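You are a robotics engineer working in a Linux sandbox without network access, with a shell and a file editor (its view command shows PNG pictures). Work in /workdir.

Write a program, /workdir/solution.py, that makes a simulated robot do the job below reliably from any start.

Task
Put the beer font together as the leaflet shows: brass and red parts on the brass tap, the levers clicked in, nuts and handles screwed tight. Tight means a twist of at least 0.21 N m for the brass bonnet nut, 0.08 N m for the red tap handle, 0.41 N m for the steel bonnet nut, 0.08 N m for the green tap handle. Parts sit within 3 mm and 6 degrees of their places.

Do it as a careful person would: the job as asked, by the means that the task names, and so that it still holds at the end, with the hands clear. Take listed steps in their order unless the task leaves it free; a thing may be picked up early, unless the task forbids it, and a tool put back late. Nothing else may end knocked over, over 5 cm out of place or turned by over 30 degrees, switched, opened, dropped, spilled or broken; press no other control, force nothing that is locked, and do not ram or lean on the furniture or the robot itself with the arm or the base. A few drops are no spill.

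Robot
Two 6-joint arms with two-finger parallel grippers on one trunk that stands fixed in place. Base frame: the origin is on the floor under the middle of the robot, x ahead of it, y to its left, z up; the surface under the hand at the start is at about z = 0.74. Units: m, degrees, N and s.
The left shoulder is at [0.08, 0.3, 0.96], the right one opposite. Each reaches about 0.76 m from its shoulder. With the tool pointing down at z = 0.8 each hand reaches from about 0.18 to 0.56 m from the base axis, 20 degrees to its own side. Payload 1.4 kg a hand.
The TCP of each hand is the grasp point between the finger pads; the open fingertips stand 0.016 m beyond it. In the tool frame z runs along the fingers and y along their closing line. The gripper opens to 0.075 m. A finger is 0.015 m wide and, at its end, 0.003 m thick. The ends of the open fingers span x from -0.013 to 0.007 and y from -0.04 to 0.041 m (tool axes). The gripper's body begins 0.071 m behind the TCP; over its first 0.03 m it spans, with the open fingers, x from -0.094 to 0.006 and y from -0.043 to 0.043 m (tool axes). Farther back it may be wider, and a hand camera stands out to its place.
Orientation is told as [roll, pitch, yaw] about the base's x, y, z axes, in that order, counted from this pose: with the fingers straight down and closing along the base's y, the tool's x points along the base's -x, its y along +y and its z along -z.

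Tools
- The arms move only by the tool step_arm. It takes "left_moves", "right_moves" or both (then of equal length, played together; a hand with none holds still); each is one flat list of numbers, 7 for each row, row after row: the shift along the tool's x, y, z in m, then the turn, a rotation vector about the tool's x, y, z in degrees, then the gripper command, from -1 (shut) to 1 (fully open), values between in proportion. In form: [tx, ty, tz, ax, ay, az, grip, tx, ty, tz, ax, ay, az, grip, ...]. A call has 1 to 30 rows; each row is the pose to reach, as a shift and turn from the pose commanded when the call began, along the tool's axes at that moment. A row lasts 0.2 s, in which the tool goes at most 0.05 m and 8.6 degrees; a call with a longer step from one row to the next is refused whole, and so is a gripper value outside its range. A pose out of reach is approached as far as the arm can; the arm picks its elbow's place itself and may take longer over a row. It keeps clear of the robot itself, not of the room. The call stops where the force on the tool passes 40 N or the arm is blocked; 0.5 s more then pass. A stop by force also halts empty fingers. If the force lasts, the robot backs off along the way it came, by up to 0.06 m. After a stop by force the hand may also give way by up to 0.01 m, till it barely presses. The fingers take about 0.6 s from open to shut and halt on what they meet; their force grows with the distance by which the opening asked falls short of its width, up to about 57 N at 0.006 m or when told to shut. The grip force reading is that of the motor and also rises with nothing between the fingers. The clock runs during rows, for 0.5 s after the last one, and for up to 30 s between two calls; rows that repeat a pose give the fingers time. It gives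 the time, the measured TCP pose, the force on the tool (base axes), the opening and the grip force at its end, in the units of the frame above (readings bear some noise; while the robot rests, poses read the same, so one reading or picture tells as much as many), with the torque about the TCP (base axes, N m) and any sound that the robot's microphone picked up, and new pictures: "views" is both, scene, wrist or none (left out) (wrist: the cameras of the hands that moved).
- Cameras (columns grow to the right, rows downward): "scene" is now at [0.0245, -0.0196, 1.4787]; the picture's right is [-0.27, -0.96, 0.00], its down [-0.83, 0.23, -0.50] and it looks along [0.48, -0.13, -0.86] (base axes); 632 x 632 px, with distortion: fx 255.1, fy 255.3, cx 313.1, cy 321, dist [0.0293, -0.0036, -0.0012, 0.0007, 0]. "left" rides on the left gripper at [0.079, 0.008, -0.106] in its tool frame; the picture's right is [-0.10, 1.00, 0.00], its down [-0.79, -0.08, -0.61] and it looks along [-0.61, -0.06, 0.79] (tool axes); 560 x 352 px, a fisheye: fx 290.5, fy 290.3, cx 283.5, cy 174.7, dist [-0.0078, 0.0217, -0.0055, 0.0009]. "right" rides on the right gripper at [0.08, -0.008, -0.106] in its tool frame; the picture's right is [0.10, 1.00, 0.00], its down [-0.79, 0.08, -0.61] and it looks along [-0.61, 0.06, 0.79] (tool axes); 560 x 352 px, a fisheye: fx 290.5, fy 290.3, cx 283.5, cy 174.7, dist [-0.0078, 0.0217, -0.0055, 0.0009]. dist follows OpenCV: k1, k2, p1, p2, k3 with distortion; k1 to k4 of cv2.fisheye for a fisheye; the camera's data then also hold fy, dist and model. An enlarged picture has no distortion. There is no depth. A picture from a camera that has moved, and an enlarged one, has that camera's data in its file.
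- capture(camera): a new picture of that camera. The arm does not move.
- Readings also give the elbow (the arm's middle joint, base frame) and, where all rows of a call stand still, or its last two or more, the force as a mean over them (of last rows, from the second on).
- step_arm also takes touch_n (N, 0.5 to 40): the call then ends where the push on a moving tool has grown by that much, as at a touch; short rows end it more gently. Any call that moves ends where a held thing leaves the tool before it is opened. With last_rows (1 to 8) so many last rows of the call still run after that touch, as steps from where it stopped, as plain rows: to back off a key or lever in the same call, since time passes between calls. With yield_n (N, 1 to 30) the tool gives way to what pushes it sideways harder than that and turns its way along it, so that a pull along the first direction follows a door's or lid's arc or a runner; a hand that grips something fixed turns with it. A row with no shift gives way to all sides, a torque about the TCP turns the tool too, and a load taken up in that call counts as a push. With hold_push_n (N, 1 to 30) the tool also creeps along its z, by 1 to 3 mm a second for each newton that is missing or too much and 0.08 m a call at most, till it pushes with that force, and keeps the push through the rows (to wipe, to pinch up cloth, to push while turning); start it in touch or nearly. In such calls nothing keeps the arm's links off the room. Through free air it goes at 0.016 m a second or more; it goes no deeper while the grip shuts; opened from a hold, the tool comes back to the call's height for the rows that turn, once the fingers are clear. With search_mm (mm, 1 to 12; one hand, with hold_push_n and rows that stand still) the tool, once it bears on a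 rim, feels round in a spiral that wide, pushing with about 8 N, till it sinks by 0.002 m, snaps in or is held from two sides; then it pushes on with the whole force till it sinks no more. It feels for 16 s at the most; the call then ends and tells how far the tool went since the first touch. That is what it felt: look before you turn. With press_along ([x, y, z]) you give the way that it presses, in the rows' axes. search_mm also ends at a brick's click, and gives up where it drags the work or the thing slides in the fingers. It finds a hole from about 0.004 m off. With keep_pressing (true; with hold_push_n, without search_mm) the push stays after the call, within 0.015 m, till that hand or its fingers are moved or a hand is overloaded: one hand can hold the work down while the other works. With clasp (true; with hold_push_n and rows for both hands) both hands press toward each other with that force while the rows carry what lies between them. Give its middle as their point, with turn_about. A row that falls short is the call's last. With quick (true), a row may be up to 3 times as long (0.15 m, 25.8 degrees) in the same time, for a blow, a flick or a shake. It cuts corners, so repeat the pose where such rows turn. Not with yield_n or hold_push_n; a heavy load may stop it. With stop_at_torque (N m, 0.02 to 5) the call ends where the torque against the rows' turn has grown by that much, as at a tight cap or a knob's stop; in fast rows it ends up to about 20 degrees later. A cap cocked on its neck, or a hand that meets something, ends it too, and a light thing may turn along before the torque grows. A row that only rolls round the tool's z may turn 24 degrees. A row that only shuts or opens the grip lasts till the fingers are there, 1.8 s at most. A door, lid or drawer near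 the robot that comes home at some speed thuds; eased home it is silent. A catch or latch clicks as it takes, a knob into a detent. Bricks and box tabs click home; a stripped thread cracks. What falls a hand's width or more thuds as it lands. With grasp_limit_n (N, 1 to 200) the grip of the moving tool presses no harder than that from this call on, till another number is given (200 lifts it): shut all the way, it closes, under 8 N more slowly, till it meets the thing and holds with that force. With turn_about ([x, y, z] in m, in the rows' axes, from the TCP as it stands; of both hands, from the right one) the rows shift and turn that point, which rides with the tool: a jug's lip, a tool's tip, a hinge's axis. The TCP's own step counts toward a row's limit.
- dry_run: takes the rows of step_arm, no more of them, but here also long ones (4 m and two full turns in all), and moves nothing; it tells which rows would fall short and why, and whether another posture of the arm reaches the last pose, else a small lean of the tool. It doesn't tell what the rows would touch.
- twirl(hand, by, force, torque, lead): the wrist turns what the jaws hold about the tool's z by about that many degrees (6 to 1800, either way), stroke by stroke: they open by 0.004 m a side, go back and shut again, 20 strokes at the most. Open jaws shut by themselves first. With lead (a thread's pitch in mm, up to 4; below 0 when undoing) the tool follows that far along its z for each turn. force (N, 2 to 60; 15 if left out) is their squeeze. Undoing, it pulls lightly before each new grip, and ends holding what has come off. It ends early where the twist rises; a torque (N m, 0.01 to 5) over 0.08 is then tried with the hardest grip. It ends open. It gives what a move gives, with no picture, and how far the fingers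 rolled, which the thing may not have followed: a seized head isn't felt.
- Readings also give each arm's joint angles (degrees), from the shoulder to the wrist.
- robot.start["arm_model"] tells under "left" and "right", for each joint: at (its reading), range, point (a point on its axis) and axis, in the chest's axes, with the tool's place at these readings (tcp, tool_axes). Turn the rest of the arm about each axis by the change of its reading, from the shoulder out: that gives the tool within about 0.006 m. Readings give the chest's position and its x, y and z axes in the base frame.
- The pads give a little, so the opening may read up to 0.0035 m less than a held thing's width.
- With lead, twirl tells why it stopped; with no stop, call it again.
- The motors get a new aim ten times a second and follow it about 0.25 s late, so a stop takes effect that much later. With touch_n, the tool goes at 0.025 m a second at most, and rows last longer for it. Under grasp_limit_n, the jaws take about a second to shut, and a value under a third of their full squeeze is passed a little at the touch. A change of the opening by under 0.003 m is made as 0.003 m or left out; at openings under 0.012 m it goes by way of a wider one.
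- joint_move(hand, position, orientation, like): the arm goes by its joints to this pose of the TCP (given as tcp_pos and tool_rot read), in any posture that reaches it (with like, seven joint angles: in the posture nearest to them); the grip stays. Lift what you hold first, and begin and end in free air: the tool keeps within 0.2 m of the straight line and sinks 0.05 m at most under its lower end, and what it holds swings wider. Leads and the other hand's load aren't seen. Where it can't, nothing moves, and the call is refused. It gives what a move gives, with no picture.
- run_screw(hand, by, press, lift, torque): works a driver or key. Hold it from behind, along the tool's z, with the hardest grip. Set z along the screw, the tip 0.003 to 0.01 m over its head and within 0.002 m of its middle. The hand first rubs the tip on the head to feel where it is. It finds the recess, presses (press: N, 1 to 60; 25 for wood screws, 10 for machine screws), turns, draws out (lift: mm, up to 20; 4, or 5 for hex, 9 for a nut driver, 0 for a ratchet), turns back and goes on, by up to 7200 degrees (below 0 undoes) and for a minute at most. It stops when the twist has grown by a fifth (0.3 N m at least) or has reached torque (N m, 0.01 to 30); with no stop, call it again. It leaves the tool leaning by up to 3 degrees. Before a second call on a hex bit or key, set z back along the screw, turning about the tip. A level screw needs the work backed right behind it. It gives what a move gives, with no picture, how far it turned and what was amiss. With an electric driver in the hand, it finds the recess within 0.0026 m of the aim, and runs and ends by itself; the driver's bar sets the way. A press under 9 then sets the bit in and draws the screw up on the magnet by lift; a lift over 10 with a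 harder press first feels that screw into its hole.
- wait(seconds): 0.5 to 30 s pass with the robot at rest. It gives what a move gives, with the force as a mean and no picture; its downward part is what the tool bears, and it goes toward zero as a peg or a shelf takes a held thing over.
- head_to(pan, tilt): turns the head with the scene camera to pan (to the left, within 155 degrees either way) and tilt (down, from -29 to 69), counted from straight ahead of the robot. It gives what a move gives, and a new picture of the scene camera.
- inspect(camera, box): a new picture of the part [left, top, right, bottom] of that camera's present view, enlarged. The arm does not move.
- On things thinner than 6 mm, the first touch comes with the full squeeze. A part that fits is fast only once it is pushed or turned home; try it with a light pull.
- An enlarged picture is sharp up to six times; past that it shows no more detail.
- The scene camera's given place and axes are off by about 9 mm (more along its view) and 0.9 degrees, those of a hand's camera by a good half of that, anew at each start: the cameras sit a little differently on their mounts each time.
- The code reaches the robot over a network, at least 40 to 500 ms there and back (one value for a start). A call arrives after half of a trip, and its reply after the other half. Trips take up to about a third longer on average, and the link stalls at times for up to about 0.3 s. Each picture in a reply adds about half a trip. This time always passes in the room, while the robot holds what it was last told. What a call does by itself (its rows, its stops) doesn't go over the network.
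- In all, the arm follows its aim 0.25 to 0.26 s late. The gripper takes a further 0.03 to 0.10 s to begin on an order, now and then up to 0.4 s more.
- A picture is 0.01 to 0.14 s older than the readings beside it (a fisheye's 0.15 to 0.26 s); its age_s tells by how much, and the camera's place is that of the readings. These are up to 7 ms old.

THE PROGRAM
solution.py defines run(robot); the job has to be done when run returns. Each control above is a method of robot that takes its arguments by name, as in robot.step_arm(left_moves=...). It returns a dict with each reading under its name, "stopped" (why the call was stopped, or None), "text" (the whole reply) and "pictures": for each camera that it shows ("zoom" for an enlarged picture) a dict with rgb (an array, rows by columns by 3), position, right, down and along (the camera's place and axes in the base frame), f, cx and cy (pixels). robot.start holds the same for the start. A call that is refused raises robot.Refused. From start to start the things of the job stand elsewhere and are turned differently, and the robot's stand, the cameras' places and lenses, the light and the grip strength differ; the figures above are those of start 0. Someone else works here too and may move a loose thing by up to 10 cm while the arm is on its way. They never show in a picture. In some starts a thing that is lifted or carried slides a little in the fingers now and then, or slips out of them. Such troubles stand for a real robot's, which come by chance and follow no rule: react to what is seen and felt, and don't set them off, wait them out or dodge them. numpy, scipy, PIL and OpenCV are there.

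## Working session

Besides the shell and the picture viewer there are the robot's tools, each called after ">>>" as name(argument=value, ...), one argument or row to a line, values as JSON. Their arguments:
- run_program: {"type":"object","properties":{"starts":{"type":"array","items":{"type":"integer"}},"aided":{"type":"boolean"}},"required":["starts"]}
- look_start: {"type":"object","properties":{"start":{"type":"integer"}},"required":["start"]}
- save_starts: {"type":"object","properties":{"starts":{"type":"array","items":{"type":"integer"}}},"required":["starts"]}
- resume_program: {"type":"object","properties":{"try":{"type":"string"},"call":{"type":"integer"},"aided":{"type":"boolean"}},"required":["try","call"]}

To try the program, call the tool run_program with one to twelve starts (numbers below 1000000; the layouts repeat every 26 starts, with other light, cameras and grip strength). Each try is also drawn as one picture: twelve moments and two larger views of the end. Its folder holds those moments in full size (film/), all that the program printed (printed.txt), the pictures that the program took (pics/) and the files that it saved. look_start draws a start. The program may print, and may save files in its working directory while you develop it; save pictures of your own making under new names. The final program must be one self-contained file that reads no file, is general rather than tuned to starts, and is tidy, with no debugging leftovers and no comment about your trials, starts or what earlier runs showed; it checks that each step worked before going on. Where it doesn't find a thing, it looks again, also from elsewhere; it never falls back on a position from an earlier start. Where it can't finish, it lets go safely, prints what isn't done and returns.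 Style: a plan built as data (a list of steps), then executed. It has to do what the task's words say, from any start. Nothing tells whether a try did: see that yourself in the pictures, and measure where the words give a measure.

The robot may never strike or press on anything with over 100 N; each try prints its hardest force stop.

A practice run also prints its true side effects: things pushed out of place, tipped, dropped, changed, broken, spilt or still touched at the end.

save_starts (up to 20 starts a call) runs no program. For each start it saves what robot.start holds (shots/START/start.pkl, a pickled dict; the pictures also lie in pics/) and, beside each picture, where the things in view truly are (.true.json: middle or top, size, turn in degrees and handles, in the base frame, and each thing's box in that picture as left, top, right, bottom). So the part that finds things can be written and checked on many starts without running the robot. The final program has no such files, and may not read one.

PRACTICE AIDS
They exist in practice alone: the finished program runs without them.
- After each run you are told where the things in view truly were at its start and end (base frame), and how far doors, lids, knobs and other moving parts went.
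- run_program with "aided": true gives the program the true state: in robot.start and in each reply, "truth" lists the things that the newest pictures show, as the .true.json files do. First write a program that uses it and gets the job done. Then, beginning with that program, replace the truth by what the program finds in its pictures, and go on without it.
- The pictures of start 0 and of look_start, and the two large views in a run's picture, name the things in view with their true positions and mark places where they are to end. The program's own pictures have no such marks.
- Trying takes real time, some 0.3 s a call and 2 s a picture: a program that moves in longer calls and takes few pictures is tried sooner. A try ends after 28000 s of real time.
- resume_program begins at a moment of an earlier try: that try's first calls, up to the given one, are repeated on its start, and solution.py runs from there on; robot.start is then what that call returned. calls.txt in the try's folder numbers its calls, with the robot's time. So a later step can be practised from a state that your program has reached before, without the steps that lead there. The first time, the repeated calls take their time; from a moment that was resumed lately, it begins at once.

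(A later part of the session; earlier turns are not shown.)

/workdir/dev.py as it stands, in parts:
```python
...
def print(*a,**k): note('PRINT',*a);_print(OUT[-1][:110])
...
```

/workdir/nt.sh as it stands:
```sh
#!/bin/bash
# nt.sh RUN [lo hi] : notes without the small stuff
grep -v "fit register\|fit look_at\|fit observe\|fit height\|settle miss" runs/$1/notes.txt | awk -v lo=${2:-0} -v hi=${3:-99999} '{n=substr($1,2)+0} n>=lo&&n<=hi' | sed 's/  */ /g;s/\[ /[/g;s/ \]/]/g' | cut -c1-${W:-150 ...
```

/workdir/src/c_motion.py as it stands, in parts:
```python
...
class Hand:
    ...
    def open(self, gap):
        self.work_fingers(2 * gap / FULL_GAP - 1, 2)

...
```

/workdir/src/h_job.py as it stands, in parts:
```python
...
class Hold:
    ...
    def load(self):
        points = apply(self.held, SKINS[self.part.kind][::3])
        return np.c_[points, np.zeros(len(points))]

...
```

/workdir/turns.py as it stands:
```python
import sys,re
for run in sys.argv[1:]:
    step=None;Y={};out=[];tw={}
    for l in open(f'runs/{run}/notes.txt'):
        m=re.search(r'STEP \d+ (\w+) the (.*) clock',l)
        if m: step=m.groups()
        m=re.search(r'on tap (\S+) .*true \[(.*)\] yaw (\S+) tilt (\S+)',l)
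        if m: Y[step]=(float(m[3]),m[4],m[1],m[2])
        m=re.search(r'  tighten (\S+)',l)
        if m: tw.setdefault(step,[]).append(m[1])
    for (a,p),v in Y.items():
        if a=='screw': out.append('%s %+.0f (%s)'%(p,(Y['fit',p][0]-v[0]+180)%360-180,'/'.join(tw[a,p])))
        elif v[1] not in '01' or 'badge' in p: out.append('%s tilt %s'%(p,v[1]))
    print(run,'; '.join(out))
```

```bash
cd /workdir; python3 turns.py 059_start130 059_start372 059_start317 059_start377; W=230 ./nt.sh 059_start362 178 420; python3 - <<'X'
import pickle,numpy as np
L=pickle.load(open('runs/059_start362/log.pkl','rb'))
last=None
for i,d in enumerate(L):
    for t in d.get('truth',[]):
        if t['name']=='brass tap lever':
            if t['centre']!=last: print(i,d['clock'],d['call'],t['centre'],t['yaw'],t['tilt'])
            last=t['centre']
X
```

```text
059_start130 red badge tilt 0; green badge tilt 0; brass nut +22 (0.46); red handle +0 (0.28); steel nut +20 (0.70); green handle +0 (0.34)
059_start372 red badge tilt 0; green badge tilt 0; brass nut +21 (0.37/0.42); red handle +0 (0.28); steel nut +19 (0.76); green handle -1 (0.44)
059_start317 red badge tilt 0; green badge tilt 0; brass nut +16 (0.46); red handle +1 (0.32); steel nut +24 (0.55/0.55/0.66); green handle +0 (0.34)
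059_start377 red badge tilt 0; green badge tilt 0; brass nut +18 (0.43); red handle +0 (0.29); steel nut +20 (0.50/0.53/0.71); green handle +0 (0.31)
[182] seen [-0.1 -0.3 -17.8] tilt [0.3 -0.1] err [1. 4.1 2.8] F [1.2 0.6 1.6] gap 60.8 true [0.662, -0.152, 1.017] yaw -90.0 tilt 1
[187] on tap -17.3 (-17.5) score 0.62 true [0.662, -0.152, 1.017] yaw -90.0 tilt 0
[187] STEP 3 fit the brass lever clock 349.0 cpu 104
[187] way brass lever left tap m 1.06 w 8 at [441.8 336.8 745.6] take head -93 lean 5 side 0 leave head -60 lean 90 side 0
[192] fit spot_on_bench 0.61 d [2.5 2. 0.1] r [0.5 -0. -0.2] 0.2s
[192] fit spot_on_bench 0.22 d [3.7 4.4 -0.4] r [-0.4 0. 0.6] 0.1s
[192] fit spot_on_bench 0.60 d [1.9 -11.6 0.5] r [1.1 -0.1 -0.4] 0.1s
[192] fit spot_on_bench 0.29 d [3.8 1.8 -0.6] r [0.4 -0. -1.9] 0.1s
[192] fit spot_on_bench 0.29 d [3.8 2.1 -0.9] r [1. -0.1 -2.6] 0.1s
[195] squeeze 45 gap 7.7 F [-0.5 0.1 1.8] head -93 lean 5 side -0
[196] !! step_arm stopped in row 6 (left hand): the held thing left the tool; the commanded pose is now the measured one
[197] PRINT fit the brass lever: the arm did not get there: stopped in row 6 (left hand): the held thing left the tool; the commanded pose is now the measured one
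[197] STEP 3 fit the brass lever clock 371.1 cpu 106
[198] !! step_arm heard: thud, thud
[199] PRINT fit the brass lever: it slipped from the fingers
[212] loose brass lever head [761.8 1.7 745.7] t94 0.18
[212] survey font [587.3 -70.8 741.2] [-1.4 -1.1] 4 brass lever: NONE slev [25 17 0] brin [-2 12 0] srin [18 13 0] bnut [0 17 0] snut [11 12 0] bcol [8 13 0] scol [20 10 0] bhan [3 17 0] shan [15 8 -1]
[212] STEP 3 fit the brass lever clock 390.8 cpu 150
[215] spotter head 40 lean 76 side 0
[218] on tap -2.4 (-18.0) score 0.10 true [0.488, -0.056, 0.007] yaw 6.0 tilt 94
[227] loose brass lever hand 
[235] loose brass lever hand [434.3 -48.6 745.6] t94 0.21
[243] loose brass lever hand [565.7 143.5 746.6] t90 0.27
[251] loose brass lever hand 
[251] way brass lever left REGRASP m 0.71 w 8 at [565.7 143.5 746.6] take head -69 lean 17 side 10 leave head -144 lean 10 side 0
[256] fit spot_on_bench 0.19 d [-3.5 -7. 0.9] r [-2.7 -1. 1.6] 0.2s
[256] fit spot_on_bench 0.23 d [-2.5 -3.6 0.8] r [1.7 0.7 -2.3] 0.1s
[256] fit spot_on_bench 0.07 d [-1.6 0.5 -0.4] r [1.4 0.6 -0.7] 0.1s
[256] fit spot_on_bench 0.07 d [0.1 -1.7 0.2] r [0.5 0.2 2.1] 0.1s
[256] fit spot_on_bench 0.07 d [0.3 -1.7 -0.] r [0.8 0.3 2.6] 0.1s
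[256] PRINT fit the brass lever: it is not where it was seen
[268] loose brass lever head [753.3 14.8 745.7] t93 0.32 [758.9 2. 745.8] t92 0.19
[268] survey font [587.3 -70.8 741.2] [-1.4 -1.1] 4 blev [265 71 739] slev [25 17 0] brin [-2 12 0] srin [18 13 0] bnut [0 17 0] snut [11 12 0] bcol [8 13 0] scol [20 10 0] bhan [4 17 -1] shan [15 8 -1]
[268] STEP 3 fit the brass lever clock 528.1 cpu 214
[268] PRINT fit the brass lever: no hand can take it
[278] loose brass lever head 
[278] survey font [587.3 -70.8 741.2] [-1.4 -1.1] 4 brass lever: NONE slev [25 17 0] brin [-2 13 0] srin [18 13 0] bnut [0 17 0] snut [11 12 0] bcol [8 13 0] scol [20 10 0] bhan [3 17 0] shan [15 8 -1]
[278] STEP 3 fit the brass lever clock 528.1 cpu 258
[285] loose brass lever hand 
[293] loose brass lever hand [436.5 -51.1 746.] t93 0.22
[301] loose brass lever hand [567.9 139.3 745.1] t95 0.26 [550.9 141.4 745.8] t94 0.18
[309] loose brass lever hand 
[309] PRINT fit the brass lever: it is not found
[320] loose brass lever head [763. 1.7 745.7] t93 0.17
[320] survey font [587.3 -70.8 741.2] [-1.4 -1.1] 4 brass lever: NONE slev [25 17 0] brin [-2 12 0] srin [18 13 0] bnut [0 17 0] snut [11 12 0] bcol [8 13 0] scol [20 10 0] bhan [4 17 -1] shan [15 8 -1]
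[320] STEP 3 fit the brass lever clock 651.3 cpu 315
[327] loose brass lever hand 
[335] loose brass lever hand [448.5 -43.1 745.9] t96 0.23 [436.2 -50.9 746.] t95 0.22
[343] loose brass lever hand [565.8 143.6 746.6] t90 0.28
[351] loose brass lever hand 
[351] way brass lever left REGRASP m 0.50 w 14 at [565.8 143.6 746.6] take head -68 lean 28 side 0 leave head -48 lean 24 side 0
[356] fit spot_on_bench 0.24 d [-1.5 -6.1 1.8] r [-1.3 -0.5 -5.1] 0.2s
[356] fit spot_on_bench 0.43 d [-1.1 -8. 2.] r [-1.3 -0.5 -5.2] 0.1s
[356] fit spot_on_bench 0.21 d [2.3 -1.6 0.2] r [1.3 0.5 -3.3] 0.1s
[356] fit spot_on_bench 0.16 d [-1.8 -2.4 0.] r [2.8 1.1 -2.2] 0.1s
[356] fit spot_on_bench 0.28 d [2.4 -3.5 0.5] r [2.3 0.9 -0.6] 0.1s
[359] fit spot_on_bench 0.46 d [-2. -0.2 -0.1] r [0.1 0. 0.] 0.1s
[359] fit spot_on_bench 0.62 d [-4.7 8.4 -4.2] r [-1.5 -0.5 -0.4] 0.1s
[359] fit spot_on_bench 0.19 d [-1. 0.5 -0.3] r [-0.4 -0.1 0.3] 0.1s
[359] fit spot_on_bench 0.54 d [-2. -0.2 0.2] r [0.5 0.1 -5.7] 0.1s
[359] fit spot_on_bench 0.41 d [-5.4 0.5 0.7] r [1.6 0.5 1.8] 0.1s
[362] fit spot_on_bench 0.00 d [0. 0. 0.] r [0. 0. 0.] 0.0s
[362] fit spot_on_bench 0.61 d [-2.3 9.2 -2.8] r [-1.2 -0.4 0.2] 0.1s
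[362] fit spot_on_bench 0.32 d [0.9 0.9 0.] r [-0.4 -0.1 0.4] 0.1s
[362] fit spot_on_bench 0.59 d [0.5 -2.8 1.2] r [0.5 0.1 -4.4] 0.1s
[362] fit spot_on_bench 0.61 d [-1.8 -1.9 -0.3] r [0.3 0.1 0.5] 0.1s
[366] squeeze 45 gap 0.0 F [-1.2 -1.1 5.3] head -73 lean 33 side -0
[366] PRINT fit the brass lever: the fingers did not close on it
[380] loose brass lever head 
[380] survey font [587.3 -70.8 741.2] [-1.4 -1.1] 4 brass lever: NONE slev [25 17 0] brin [-2 12 0] srin [18 13 0] bnut [-1 17 0] snut [11 12 0] bcol [8 13 0] scol [20 10 0] bhan [4 17 0] shan [15 8 -1]
[380] STEP 3 fit the brass lever clock 778.7 cpu 374
[387] loose brass lever hand 
[395] loose brass lever hand [446.3 -43.3 745.8] t93 0.21
[403] loose brass lever hand [551.5 165.4 745.8] t95 0.16
[411] loose brass lever hand 
[411] PRINT fit the brass lever: it is not found
0 0.9 joint_move [0.449, 0.323, 0.746] -170.0 94
195 370.2 step_arm [0.412, 0.303, 0.747] -157.0 94
196 371.1 joint_move [0.36, 0.253, 0.744] 74.0 90
197 376.4 step_arm [0.488, -0.056, 0.007] 6.0 94
```

```bash
cd /workdir && cat src/g_plan.py
```

```text
# ---------------------------------------------------------------------------------------------- grips and ways

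TIP_CORNERS = np.array([[7, 0, 16], [-5, 0, 16]]) * MM
HOVER = 35 * MM
RETREAT = pose([0, 0, -45 * MM])


def straddle(lean, beyond, low, flipped=False):
    """The tool's pose in a turned part's frame: the fingertips reach beyond its axis and down to low (millimetres)."""
    axes = tool_axes(0, lean * DEG) @ about(2, flipped * np.pi)
    corners = TIP_CORNERS @ axes.T
    return pose([beyond * MM - corners[:, 0].max(), 0, low * MM - corners[:, 2].min()], axes)


@dataclass(eq=False)
class Grip:
    tool: np.ndarray  # in the part's frame
    width: float
    penalty: float
    for_tap: bool     # the others serve to bring a part to a better place on the bench

    @property
    def opening(self):
        return min(self.width + 11 * MM, FULL_GAP)


def upright_grips(width, *lows):
    return [Grip(straddle(lean, 7, low), width * MM, abs(lean - 35) / 200 + 0.2 * k, lean >= 0)
            for k, low in enumerate(lows) for lean in (-15, 0, 12, 24, 32, 40, 47, 53, 60, 68, 78, 90)]


def righting_grips(kind, width):
    """Grips on a part that stands on its head. With those that lean far, it can be laid on its side."""
    flip = turned(np.eye(4), MIDDLES[kind], about(1, np.pi))
    return [Grip(flip @ straddle(lean, 5, 2), width * MM, 0.3 * (-30 < lean < 45), False) for lean in (-40, -37, -15, 10, 30, 50, 53)]


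def side_grips(beyond, stations):
    """Grips across a long part. A station is the fingers' low, the width there, a penalty, and if it suits the tap."""
    return [Grip(straddle(lean, beyond * depth, low, flipped), width * MM, abs(lean - 90) / 150 + penalty + 0.5 * (1 - depth), for_tap and not flipped)
            for low, width, penalty, for_tap in stations for lean in range(48, 133, 14) for flipped in (False, True) for depth in (1, 0.55)]


def rim_grips(width, leans, rolls, short):
    """Grips across a badge's disc; short gives, for a lean, how far short of its middle the grasp point stays."""
    grips = []
    for lean, roll in itertools.product(leans, {way * roll for roll in rolls for way in (1, -1)}):
        axes = about(0, roll * DEG) @ tool_axes(0, lean * DEG)
        grips.append(Grip(pose(UP * 52 * MM - axes @ UP * short(lean) * MM, axes), width * MM, abs(roll) / 300 + abs(lean - 50) / 600, True))
    return grips


@dataclass
class Fitting:
    """How a kind of part is held and put on. The heights are those of its foot over the neck or socket."""
    grips: list
    squeeze: float
    ready: float     # clear of the tap
    entry: float     # where it has to be lined up
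    release: float
    seat: float
    hole: float = 0  # how far above its foot it has to be lined up


LEVER_STATIONS = [(31, 8, 0, True), (41, 8.5, 0.15, True), (19, 8, 0.1, False), (2, 14.5, 0.1, False)]
HANDLE_STATIONS = [(3, 19.5, 0, True), (24, 21, 0.2, True), (46, 24, 0.3, True), (70, 27, 0.2, False)]
FITTINGS = {
    'badge': Fitting(rim_grips(61, (30, 40, 50, 58, 65, 72, 80), (0, 15, 30, 40, 48), lambda lean: 8), 30, 18 * MM, 0, -17.5 * MM, -17.5 * MM),
    'lever': Fitting(side_grips(3.5, LEVER_STATIONS), 45, 16 * MM, 0, -18 * MM, -18 * MM),
    'ring': Fitting(upright_grips(21, -5, -1), 25, 52 * MM, 36 * MM, 9 * MM, 0),
    'nut': Fitting(upright_grips(31, 2, 7), 30, 48 * MM, 21 * MM, -4 * MM, -8 * MM, hole=15 * MM),
    'collar': Fitting(upright_grips(20, 1), 25, 50 * MM, 36 * MM, 12 * MM, 10 * MM),
    'handle': Fitting(side_grips(7, HANDLE_STATIONS), 45, 52 * MM, 36 * MM, 27 * MM, 20.5 * MM),
}
# Further grips for parts that don't stand upright.
FALLEN_GRIPS = {
    'badge': rim_grips(61, (57, 63, 70, 80, 90), (0, 20, 35, 48), lambda lean: 13 + (90 - lean) / 13),
    'nut': righting_grips('nut', 31),
    'collar': righting_grips('collar', 20),
}


def upward(tools):
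    """The way up that keeps a part between the fingers."""
    closing = tools[..., :3, 1]
    return unit(UP - closing * closing[..., 2:])


def rate(hand, passes, gap, solids):
    """How easily a hand gets through some poses (first axis), for each of many choices: 0 is barely, 1 is well."""
    quality = hand.slack(passes).min(0) / (12 * DEG)
    reached = quality > 0
    if reached.any():
        room = hand.clearance(passes[:, reached].reshape(-1, 4, 4), gap, solids).reshape(len(passes), -1).min(0)
        quality[reached] = np.minimum(quality[reached], room / (12 * MM))
    return quality


def varied(merits, attempt):
    """Merits that are the more mixed up the more attempts have failed, so that the next one differs."""
    return merits * np.random.default_rng([attempt, len(merits)]).uniform(1 - 0.2 * min(attempt, 3), 1, len(merits))


def in_sight(eyes, point, solids):
    """From which of some places nothing blocks the view of a point."""
    probes = point + (eyes - point)[:, None] * np.linspace(0.12, 0.9, 14)[:, None]
    room = least_distance(pose(probes.reshape(-1, 3)), np.zeros((1, 3)), solids)
    return room.reshape(probes.shape[:2]).min(1) > 1 * MM


@dataclass
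class Option:
    """How well a hand can use a grip on a part whose frame is spun about its axis to suit them."""
    frame: np.ndarray
    quality: float


@dataclass
class Way:
    """A hand takes a part from source to target with one grip."""
    hand: Hand
    grip: Grip
    source: np.ndarray
    target: np.ndarray
    merit: float
    to_tap: bool


def best_of(ways):
    return max(ways, key=lambda way: way.merit, default=Way(None, None, None, None, 0, False))


def best_way(starts, ends, to_tap):
    """The best way between two places, each given by its options under the keys (hand, grip)."""
    pairs = [(*choice, start, ends[choice]) for choice, start in starts.items() if choice in ends]
    return best_of(Way(hand, grip, a.frame, b.frame, min(a.quality, b.quality, 1) * (1 - grip.penalty + 0.05 * (a.quality + b.quality)), to_tap)
                   for hand, grip, a, b in pairs)


def detour(starts, spots, prospects):
    """The best way to one of some spots, given the merit of going on from each."""
    ways = [best_way(starts, spot, False) for spot in spots]
    for way, prospect in zip(ways, prospects):
        way.merit = min(way.merit, prospect) * (0.5 + 0.2 * min(prospect, 1))
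    return best_of(ways)


def leading(options, count):
    """The best few choices of each hand."""
    ranked = sorted(options, key=lambda choice: -min(options[choice].quality, 1) * (1 - choice[1].penalty))
    return [choice for k, choice in enumerate(ranked) if sum(other[0] is choice[0] for other in ranked[:k]) < count]


class Planner:
    """Chooses the hand and the grip for one part."""

    def __init__(self, hands, scene, part, attempt=0):
        self.scene, self.part, self.fitting, self.attempt = scene, part, FITTINGS[part.kind], attempt
        self.spins = pose(axes=about(2, np.radians([0] if part.kind == 'badge' else range(0, 360, 10))))
        self.solids = scene.solids([part])
        self.righting = FALLEN_GRIPS.get(part.kind, []) if part.frame[2, 2] < 0.7 else []
        choices = list(itertools.product(hands, self.fitting.grips + self.righting))
        favours = np.array([0.6 ** part.tried.count(choice) for choice in choices])
        self.favours = dict(zip(choices, varied(favours, max(attempt - 1, 0))))

    def bench_passes(self, tools):
        return np.array([shifted(tools, share * HOVER * upward(tools)) for share in (0, 0.5, 1)])

    def tap_passes(self, tools):
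        released = shifted(tools, UP * self.fitting.release)
        return np.array([released, released @ RETREAT, shifted(tools, UP * self.fitting.ready)])

    def options(self, frame, choices, passes, solids, heights):
        """Those of some pairs of a hand and a grip that can be used on the part in a pose, each with its best spin.

        From the last of its passes, the hand's camera should see the part's axis from the first height to the second.
        """
        frames = (frame if self.part.kind == 'badge' else along(frame[:3, 3], frame[:3, 2])) @ self.spins
        (low, high), found = apply(frame, np.outer(heights, UP)), {}
        for hand, grip in choices:
            tools, favour = frames @ grip.tool, self.favours[hand, grip]
            usable = np.flatnonzero((abs(tools[:, 2, 1]) < (0.1 if self.part.squat else 0.75)) & (tools[:, 2, 2] < 0.5) & (hand.slack(tools) > 0))
            if len(usable):
                way = passes(tools[usable])
                quality = rate(hand, way, grip.opening, solids)
                seen = in_sight(hand.camera(way[-1])[:, :3, 3], high, solids) & hand.has_in_view(way[-1], low)
                quality = np.where(seen, quality, 0.35 * np.minimum(quality, 1))
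                best = np.argmax(np.minimum(quality, 1.5) * (1 - 0.8 * abs(tools[usable, 2, 1])) + 0.02 * quality)
                if quality[best] > 0:
                    found[hand, grip] = Option(frames[usable[best]], favour * min(quality[best], 2 * favour ** 3))
        return found

    def on_bench(self, frame, choices, solids=None):
        return self.options(frame, choices, self.bench_passes, solids or self.solids, [MIDDLES[self.part.kind][2]] * 2)

    def on_tap(self, choices):
        heights = min(self.fitting.entry - 20 * MM, 6 * MM), self.fitting.ready + MIDDLES[self.part.kind][2]
        return self.options(self.scene.mount(self.part), choices, self.tap_passes, self.scene.solids_round(self.part), heights)

    def way(self):
        """The way to the tap or, if that is poor, the first leg of one over one or two free spots on the bench."""
        part, scene = self.part, self.scene
        at_tap = self.on_tap([choice for choice in self.favours if choice[1].for_tap])
        here = self.on_bench(part.frame, self.favours)
        if max((option.quality for option in here.values()), default=0) < 0.1:
            here = self.on_bench(part.frame, self.favours, scene.solids([other for other in scene.parts.values() if not other.fitted])) or here
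        direct = best_way(here, at_tap, True)
        if direct.merit > 0.45 or not here:
            return direct
        choices = leading(here, 4) + leading(at_tap, 14 if self.righting else 4)
        choices += [choice for choice in self.favours if choice[1] in self.righting]
        frames = scene.free_spots(part.kind, part.tilts if part.squat else part.tilts[:1], 75, self.attempt)
        spots = [self.on_bench(frame, dict.fromkeys(choices)) for frame in frames]
        prospects = [best_way(spot, at_tap, True).merit for spot in spots]
        prospects = [max(prospect, detour(spot, spots, prospects).merit) for spot, prospect in zip(spots, prospects)]
        return best_of([direct, detour(here, spots, prospects)])


SIGHT = unit([-0.35, 0, 0.94])


def combinations(*choices):
    """For each of some lists of choices, its value in every combination of them."""
    return [values.ravel() for values in np.meshgrid(*choices)]


def spotter_pose(spotter, worker, scene, part, frame, attempt):
    """A pose from which the idle hand's camera sees a part and its place across the working hand's view; or None."""
    mount, angles = scene.mount(part)[:3, 3], np.radians(range(0, 360, 30))
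    point = mount + UP * FITTINGS[part.kind].entry
    marks = apply(frame, SKINS[part.kind][SKINS[part.kind][:, 2] < 25 * MM])
    surroundings = mount + MM * np.array([(20 * np.cos(a), 20 * np.sin(a), z) for a in angles for z in (-12, 0, 20)])
    headings, leans, distances = combinations(range(-110, 111, 10), range(25, 91, 13), (0.26, 0.31, 0.37))
    axes = tool_axes(headings * DEG, leans * DEG)
    tools = pose(point - np.einsum('nij,nj->ni', axes, spotter.mount[:3, 3] + distances[:, None] * SIGHT), axes)
    tools = np.concatenate([[spotter.tool], tools])
    quality = np.minimum(rate(spotter, tools[None], spotter.gap, scene.solids() + worker.solids()) / 2, 1)
    tools, quality = tools[quality > 0.4], quality[quality > 0.4]
    if not len(tools):
        return None
    cameras, screens, things = spotter.camera(tools), worker.screens(worker.tool), scene.things_round(part)
    offsets = point - cameras[:, :3, 3]
    facing = np.einsum('nij,j,ni->n', tools[:, :3, :3], SIGHT, unit(offsets)) > np.cos(12 * DEG)
    across = np.linalg.norm(np.cross(unit(offsets), unit(point - worker.camera(worker.tool)[:3, 3])), axis=-1)
    seen = np.array([(1 - screened(screens, marks, eye).mean()) * (1 - hidden(surroundings, eye, things, 0.25).mean()) ** 3 for eye in cameras[:, :3, 3]])
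    merit = facing * quality ** 0.5 * across * seen / np.linalg.norm(offsets, axis=-1) ** 0.5
    merit *= np.where(abs(tools - spotter.tool).max((1, 2)) < 1e-9, 0.5 if attempt else 1.25, 1)
    return tools[varied(merit, attempt).argmax()] if merit.max() > 0.25 else None


@dataclass
class Thread:
    """How a part is screwed down; twists are in newton metres."""
    turns: float
    width: float
    low: float       # of the fingertips over the part's foot, in millimetres
    stop: float      # the twist that ends a quick stroke
    squeezes: tuple  # for the quick strokes, and then for each try at tightening
    needed: float
    aim: float


THREADS = {
    ('nut', 'brass'): Thread(3, 31 * MM, 2, 0.17, (25, 50, 70), 0.21, 0.42),
    ('nut', 'steel'): Thread(3, 31 * MM, 2, 0.2, (30, 70), 0.41, 0.7),
    ('handle', 'brass'): Thread(4, 19.5 * MM, 6, 0.14, (25, 35, 50), 0.08, 0.27),
    ('handle', 'steel'): Thread(4, 19.5 * MM, 6, 0.14, (25, 35, 50), 0.08, 0.27),
}


def stroke_plan(hands, scene, part):
    """The hand, the grip and the headings, from first to last, of the longest easy clockwise stroke round a part."""
    fitting, thread = FITTINGS[part.kind], THREADS[part.kind, part.tap]
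    headings, best = np.radians(range(120, -121, -5)), (0,)
    frames, solids = pose(scene.mount(part)[:3, 3], about(2, headings)), scene.solids_round(part)
    for hand, lean in itertools.product(hands, (62, 70, 80, 90)):
        held = straddle(lean, 10, thread.low)
        tools = shifted(frames @ held, UP * fitting.seat)
        quality = rate(hand, np.array([tools, tools @ RETREAT, shifted(tools, UP * 8 * MM)]), thread.width + 16 * MM, solids)
        for first, count in itertools.product(range(len(headings)), range(7, 24)):
            span = quality[first:first + count]
            merit = len(span) * min(span.min(), 0.8) + np.minimum(span, 2).mean()
            if span.min() > 0.3 and merit > best[0]:
                best = merit, hand, held, headings[first:first + count]
    if not best[0]:
        raise Trouble('no hand can turn it')
    return best[1:]


def overlook_pose(hand, spot, solids, distance, slope):
    """A pose from which a hand's camera looks down on a spot from about this distance and slope, and its merit."""
    headings, leans, shares = combinations(range(-120, 121, 15), range(-25, 36, 6), (0.85, 1, 1.2))
    axes = tool_axes(headings * DEG, leans * DEG)
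    ahead = hand.mount[:3, 3] + distance * shares[:, None] * hand.mount[:3, 2]
    tools = pose(spot - np.einsum('nij,nj->ni', axes, ahead), axes)
    slopes = np.arcsin(-(axes @ hand.mount[:3, 2])[:, 2])
    merit = np.minimum(rate(hand, tools[None], FULL_GAP, solids), 2) * (1 - abs(slopes - slope) - abs(shares - 1))
    merit *= in_sight(hand.camera(tools)[:, :3, 3], spot, solids)
    return tools[merit.argmax()], merit.max()


def calibration_poses(hand, scene, solids, count):
    """Poses with widely differing joint angles, in each of which the hand's camera looks at bare wood."""
    random, tries = np.random.default_rng(0), 6000
    wood = scene.wood(0.16)
    spots = random.choice(scene.bench.points[wood >= min(0.6, np.percentile(wood, 80))], tries)
    headings, leans, rolls = (random.uniform(*span, tries) * DEG for span in ((-120, 120), (-35, 22), (-28, 28)))
    axes = tool_axes(headings, leans) @ about(0, rolls)
    rays = axes @ hand.mount[:3, 2]
    tools = pose(spots - rays * random.uniform(0.24, 0.34, (tries, 1)) - axes @ hand.mount[:3, 3], axes)
    tools = tools[(rays[:, 2] < -0.55) & (hand.slack(tools) > 15 * DEG)][:500]
    tools = tools[hand.clearance(tools, FULL_GAP, solids) > 0.9 * FAR]
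    q, chosen = hand.joints(tools) * [2, 2, 2, 1.5, 1.5, 0.6], [0]
    while len(chosen) < min(count, len(tools)):
        chosen.append(cdist(q, q[chosen]).min(1).argmax())
    return tools[chosen[:len(tools)]]
```

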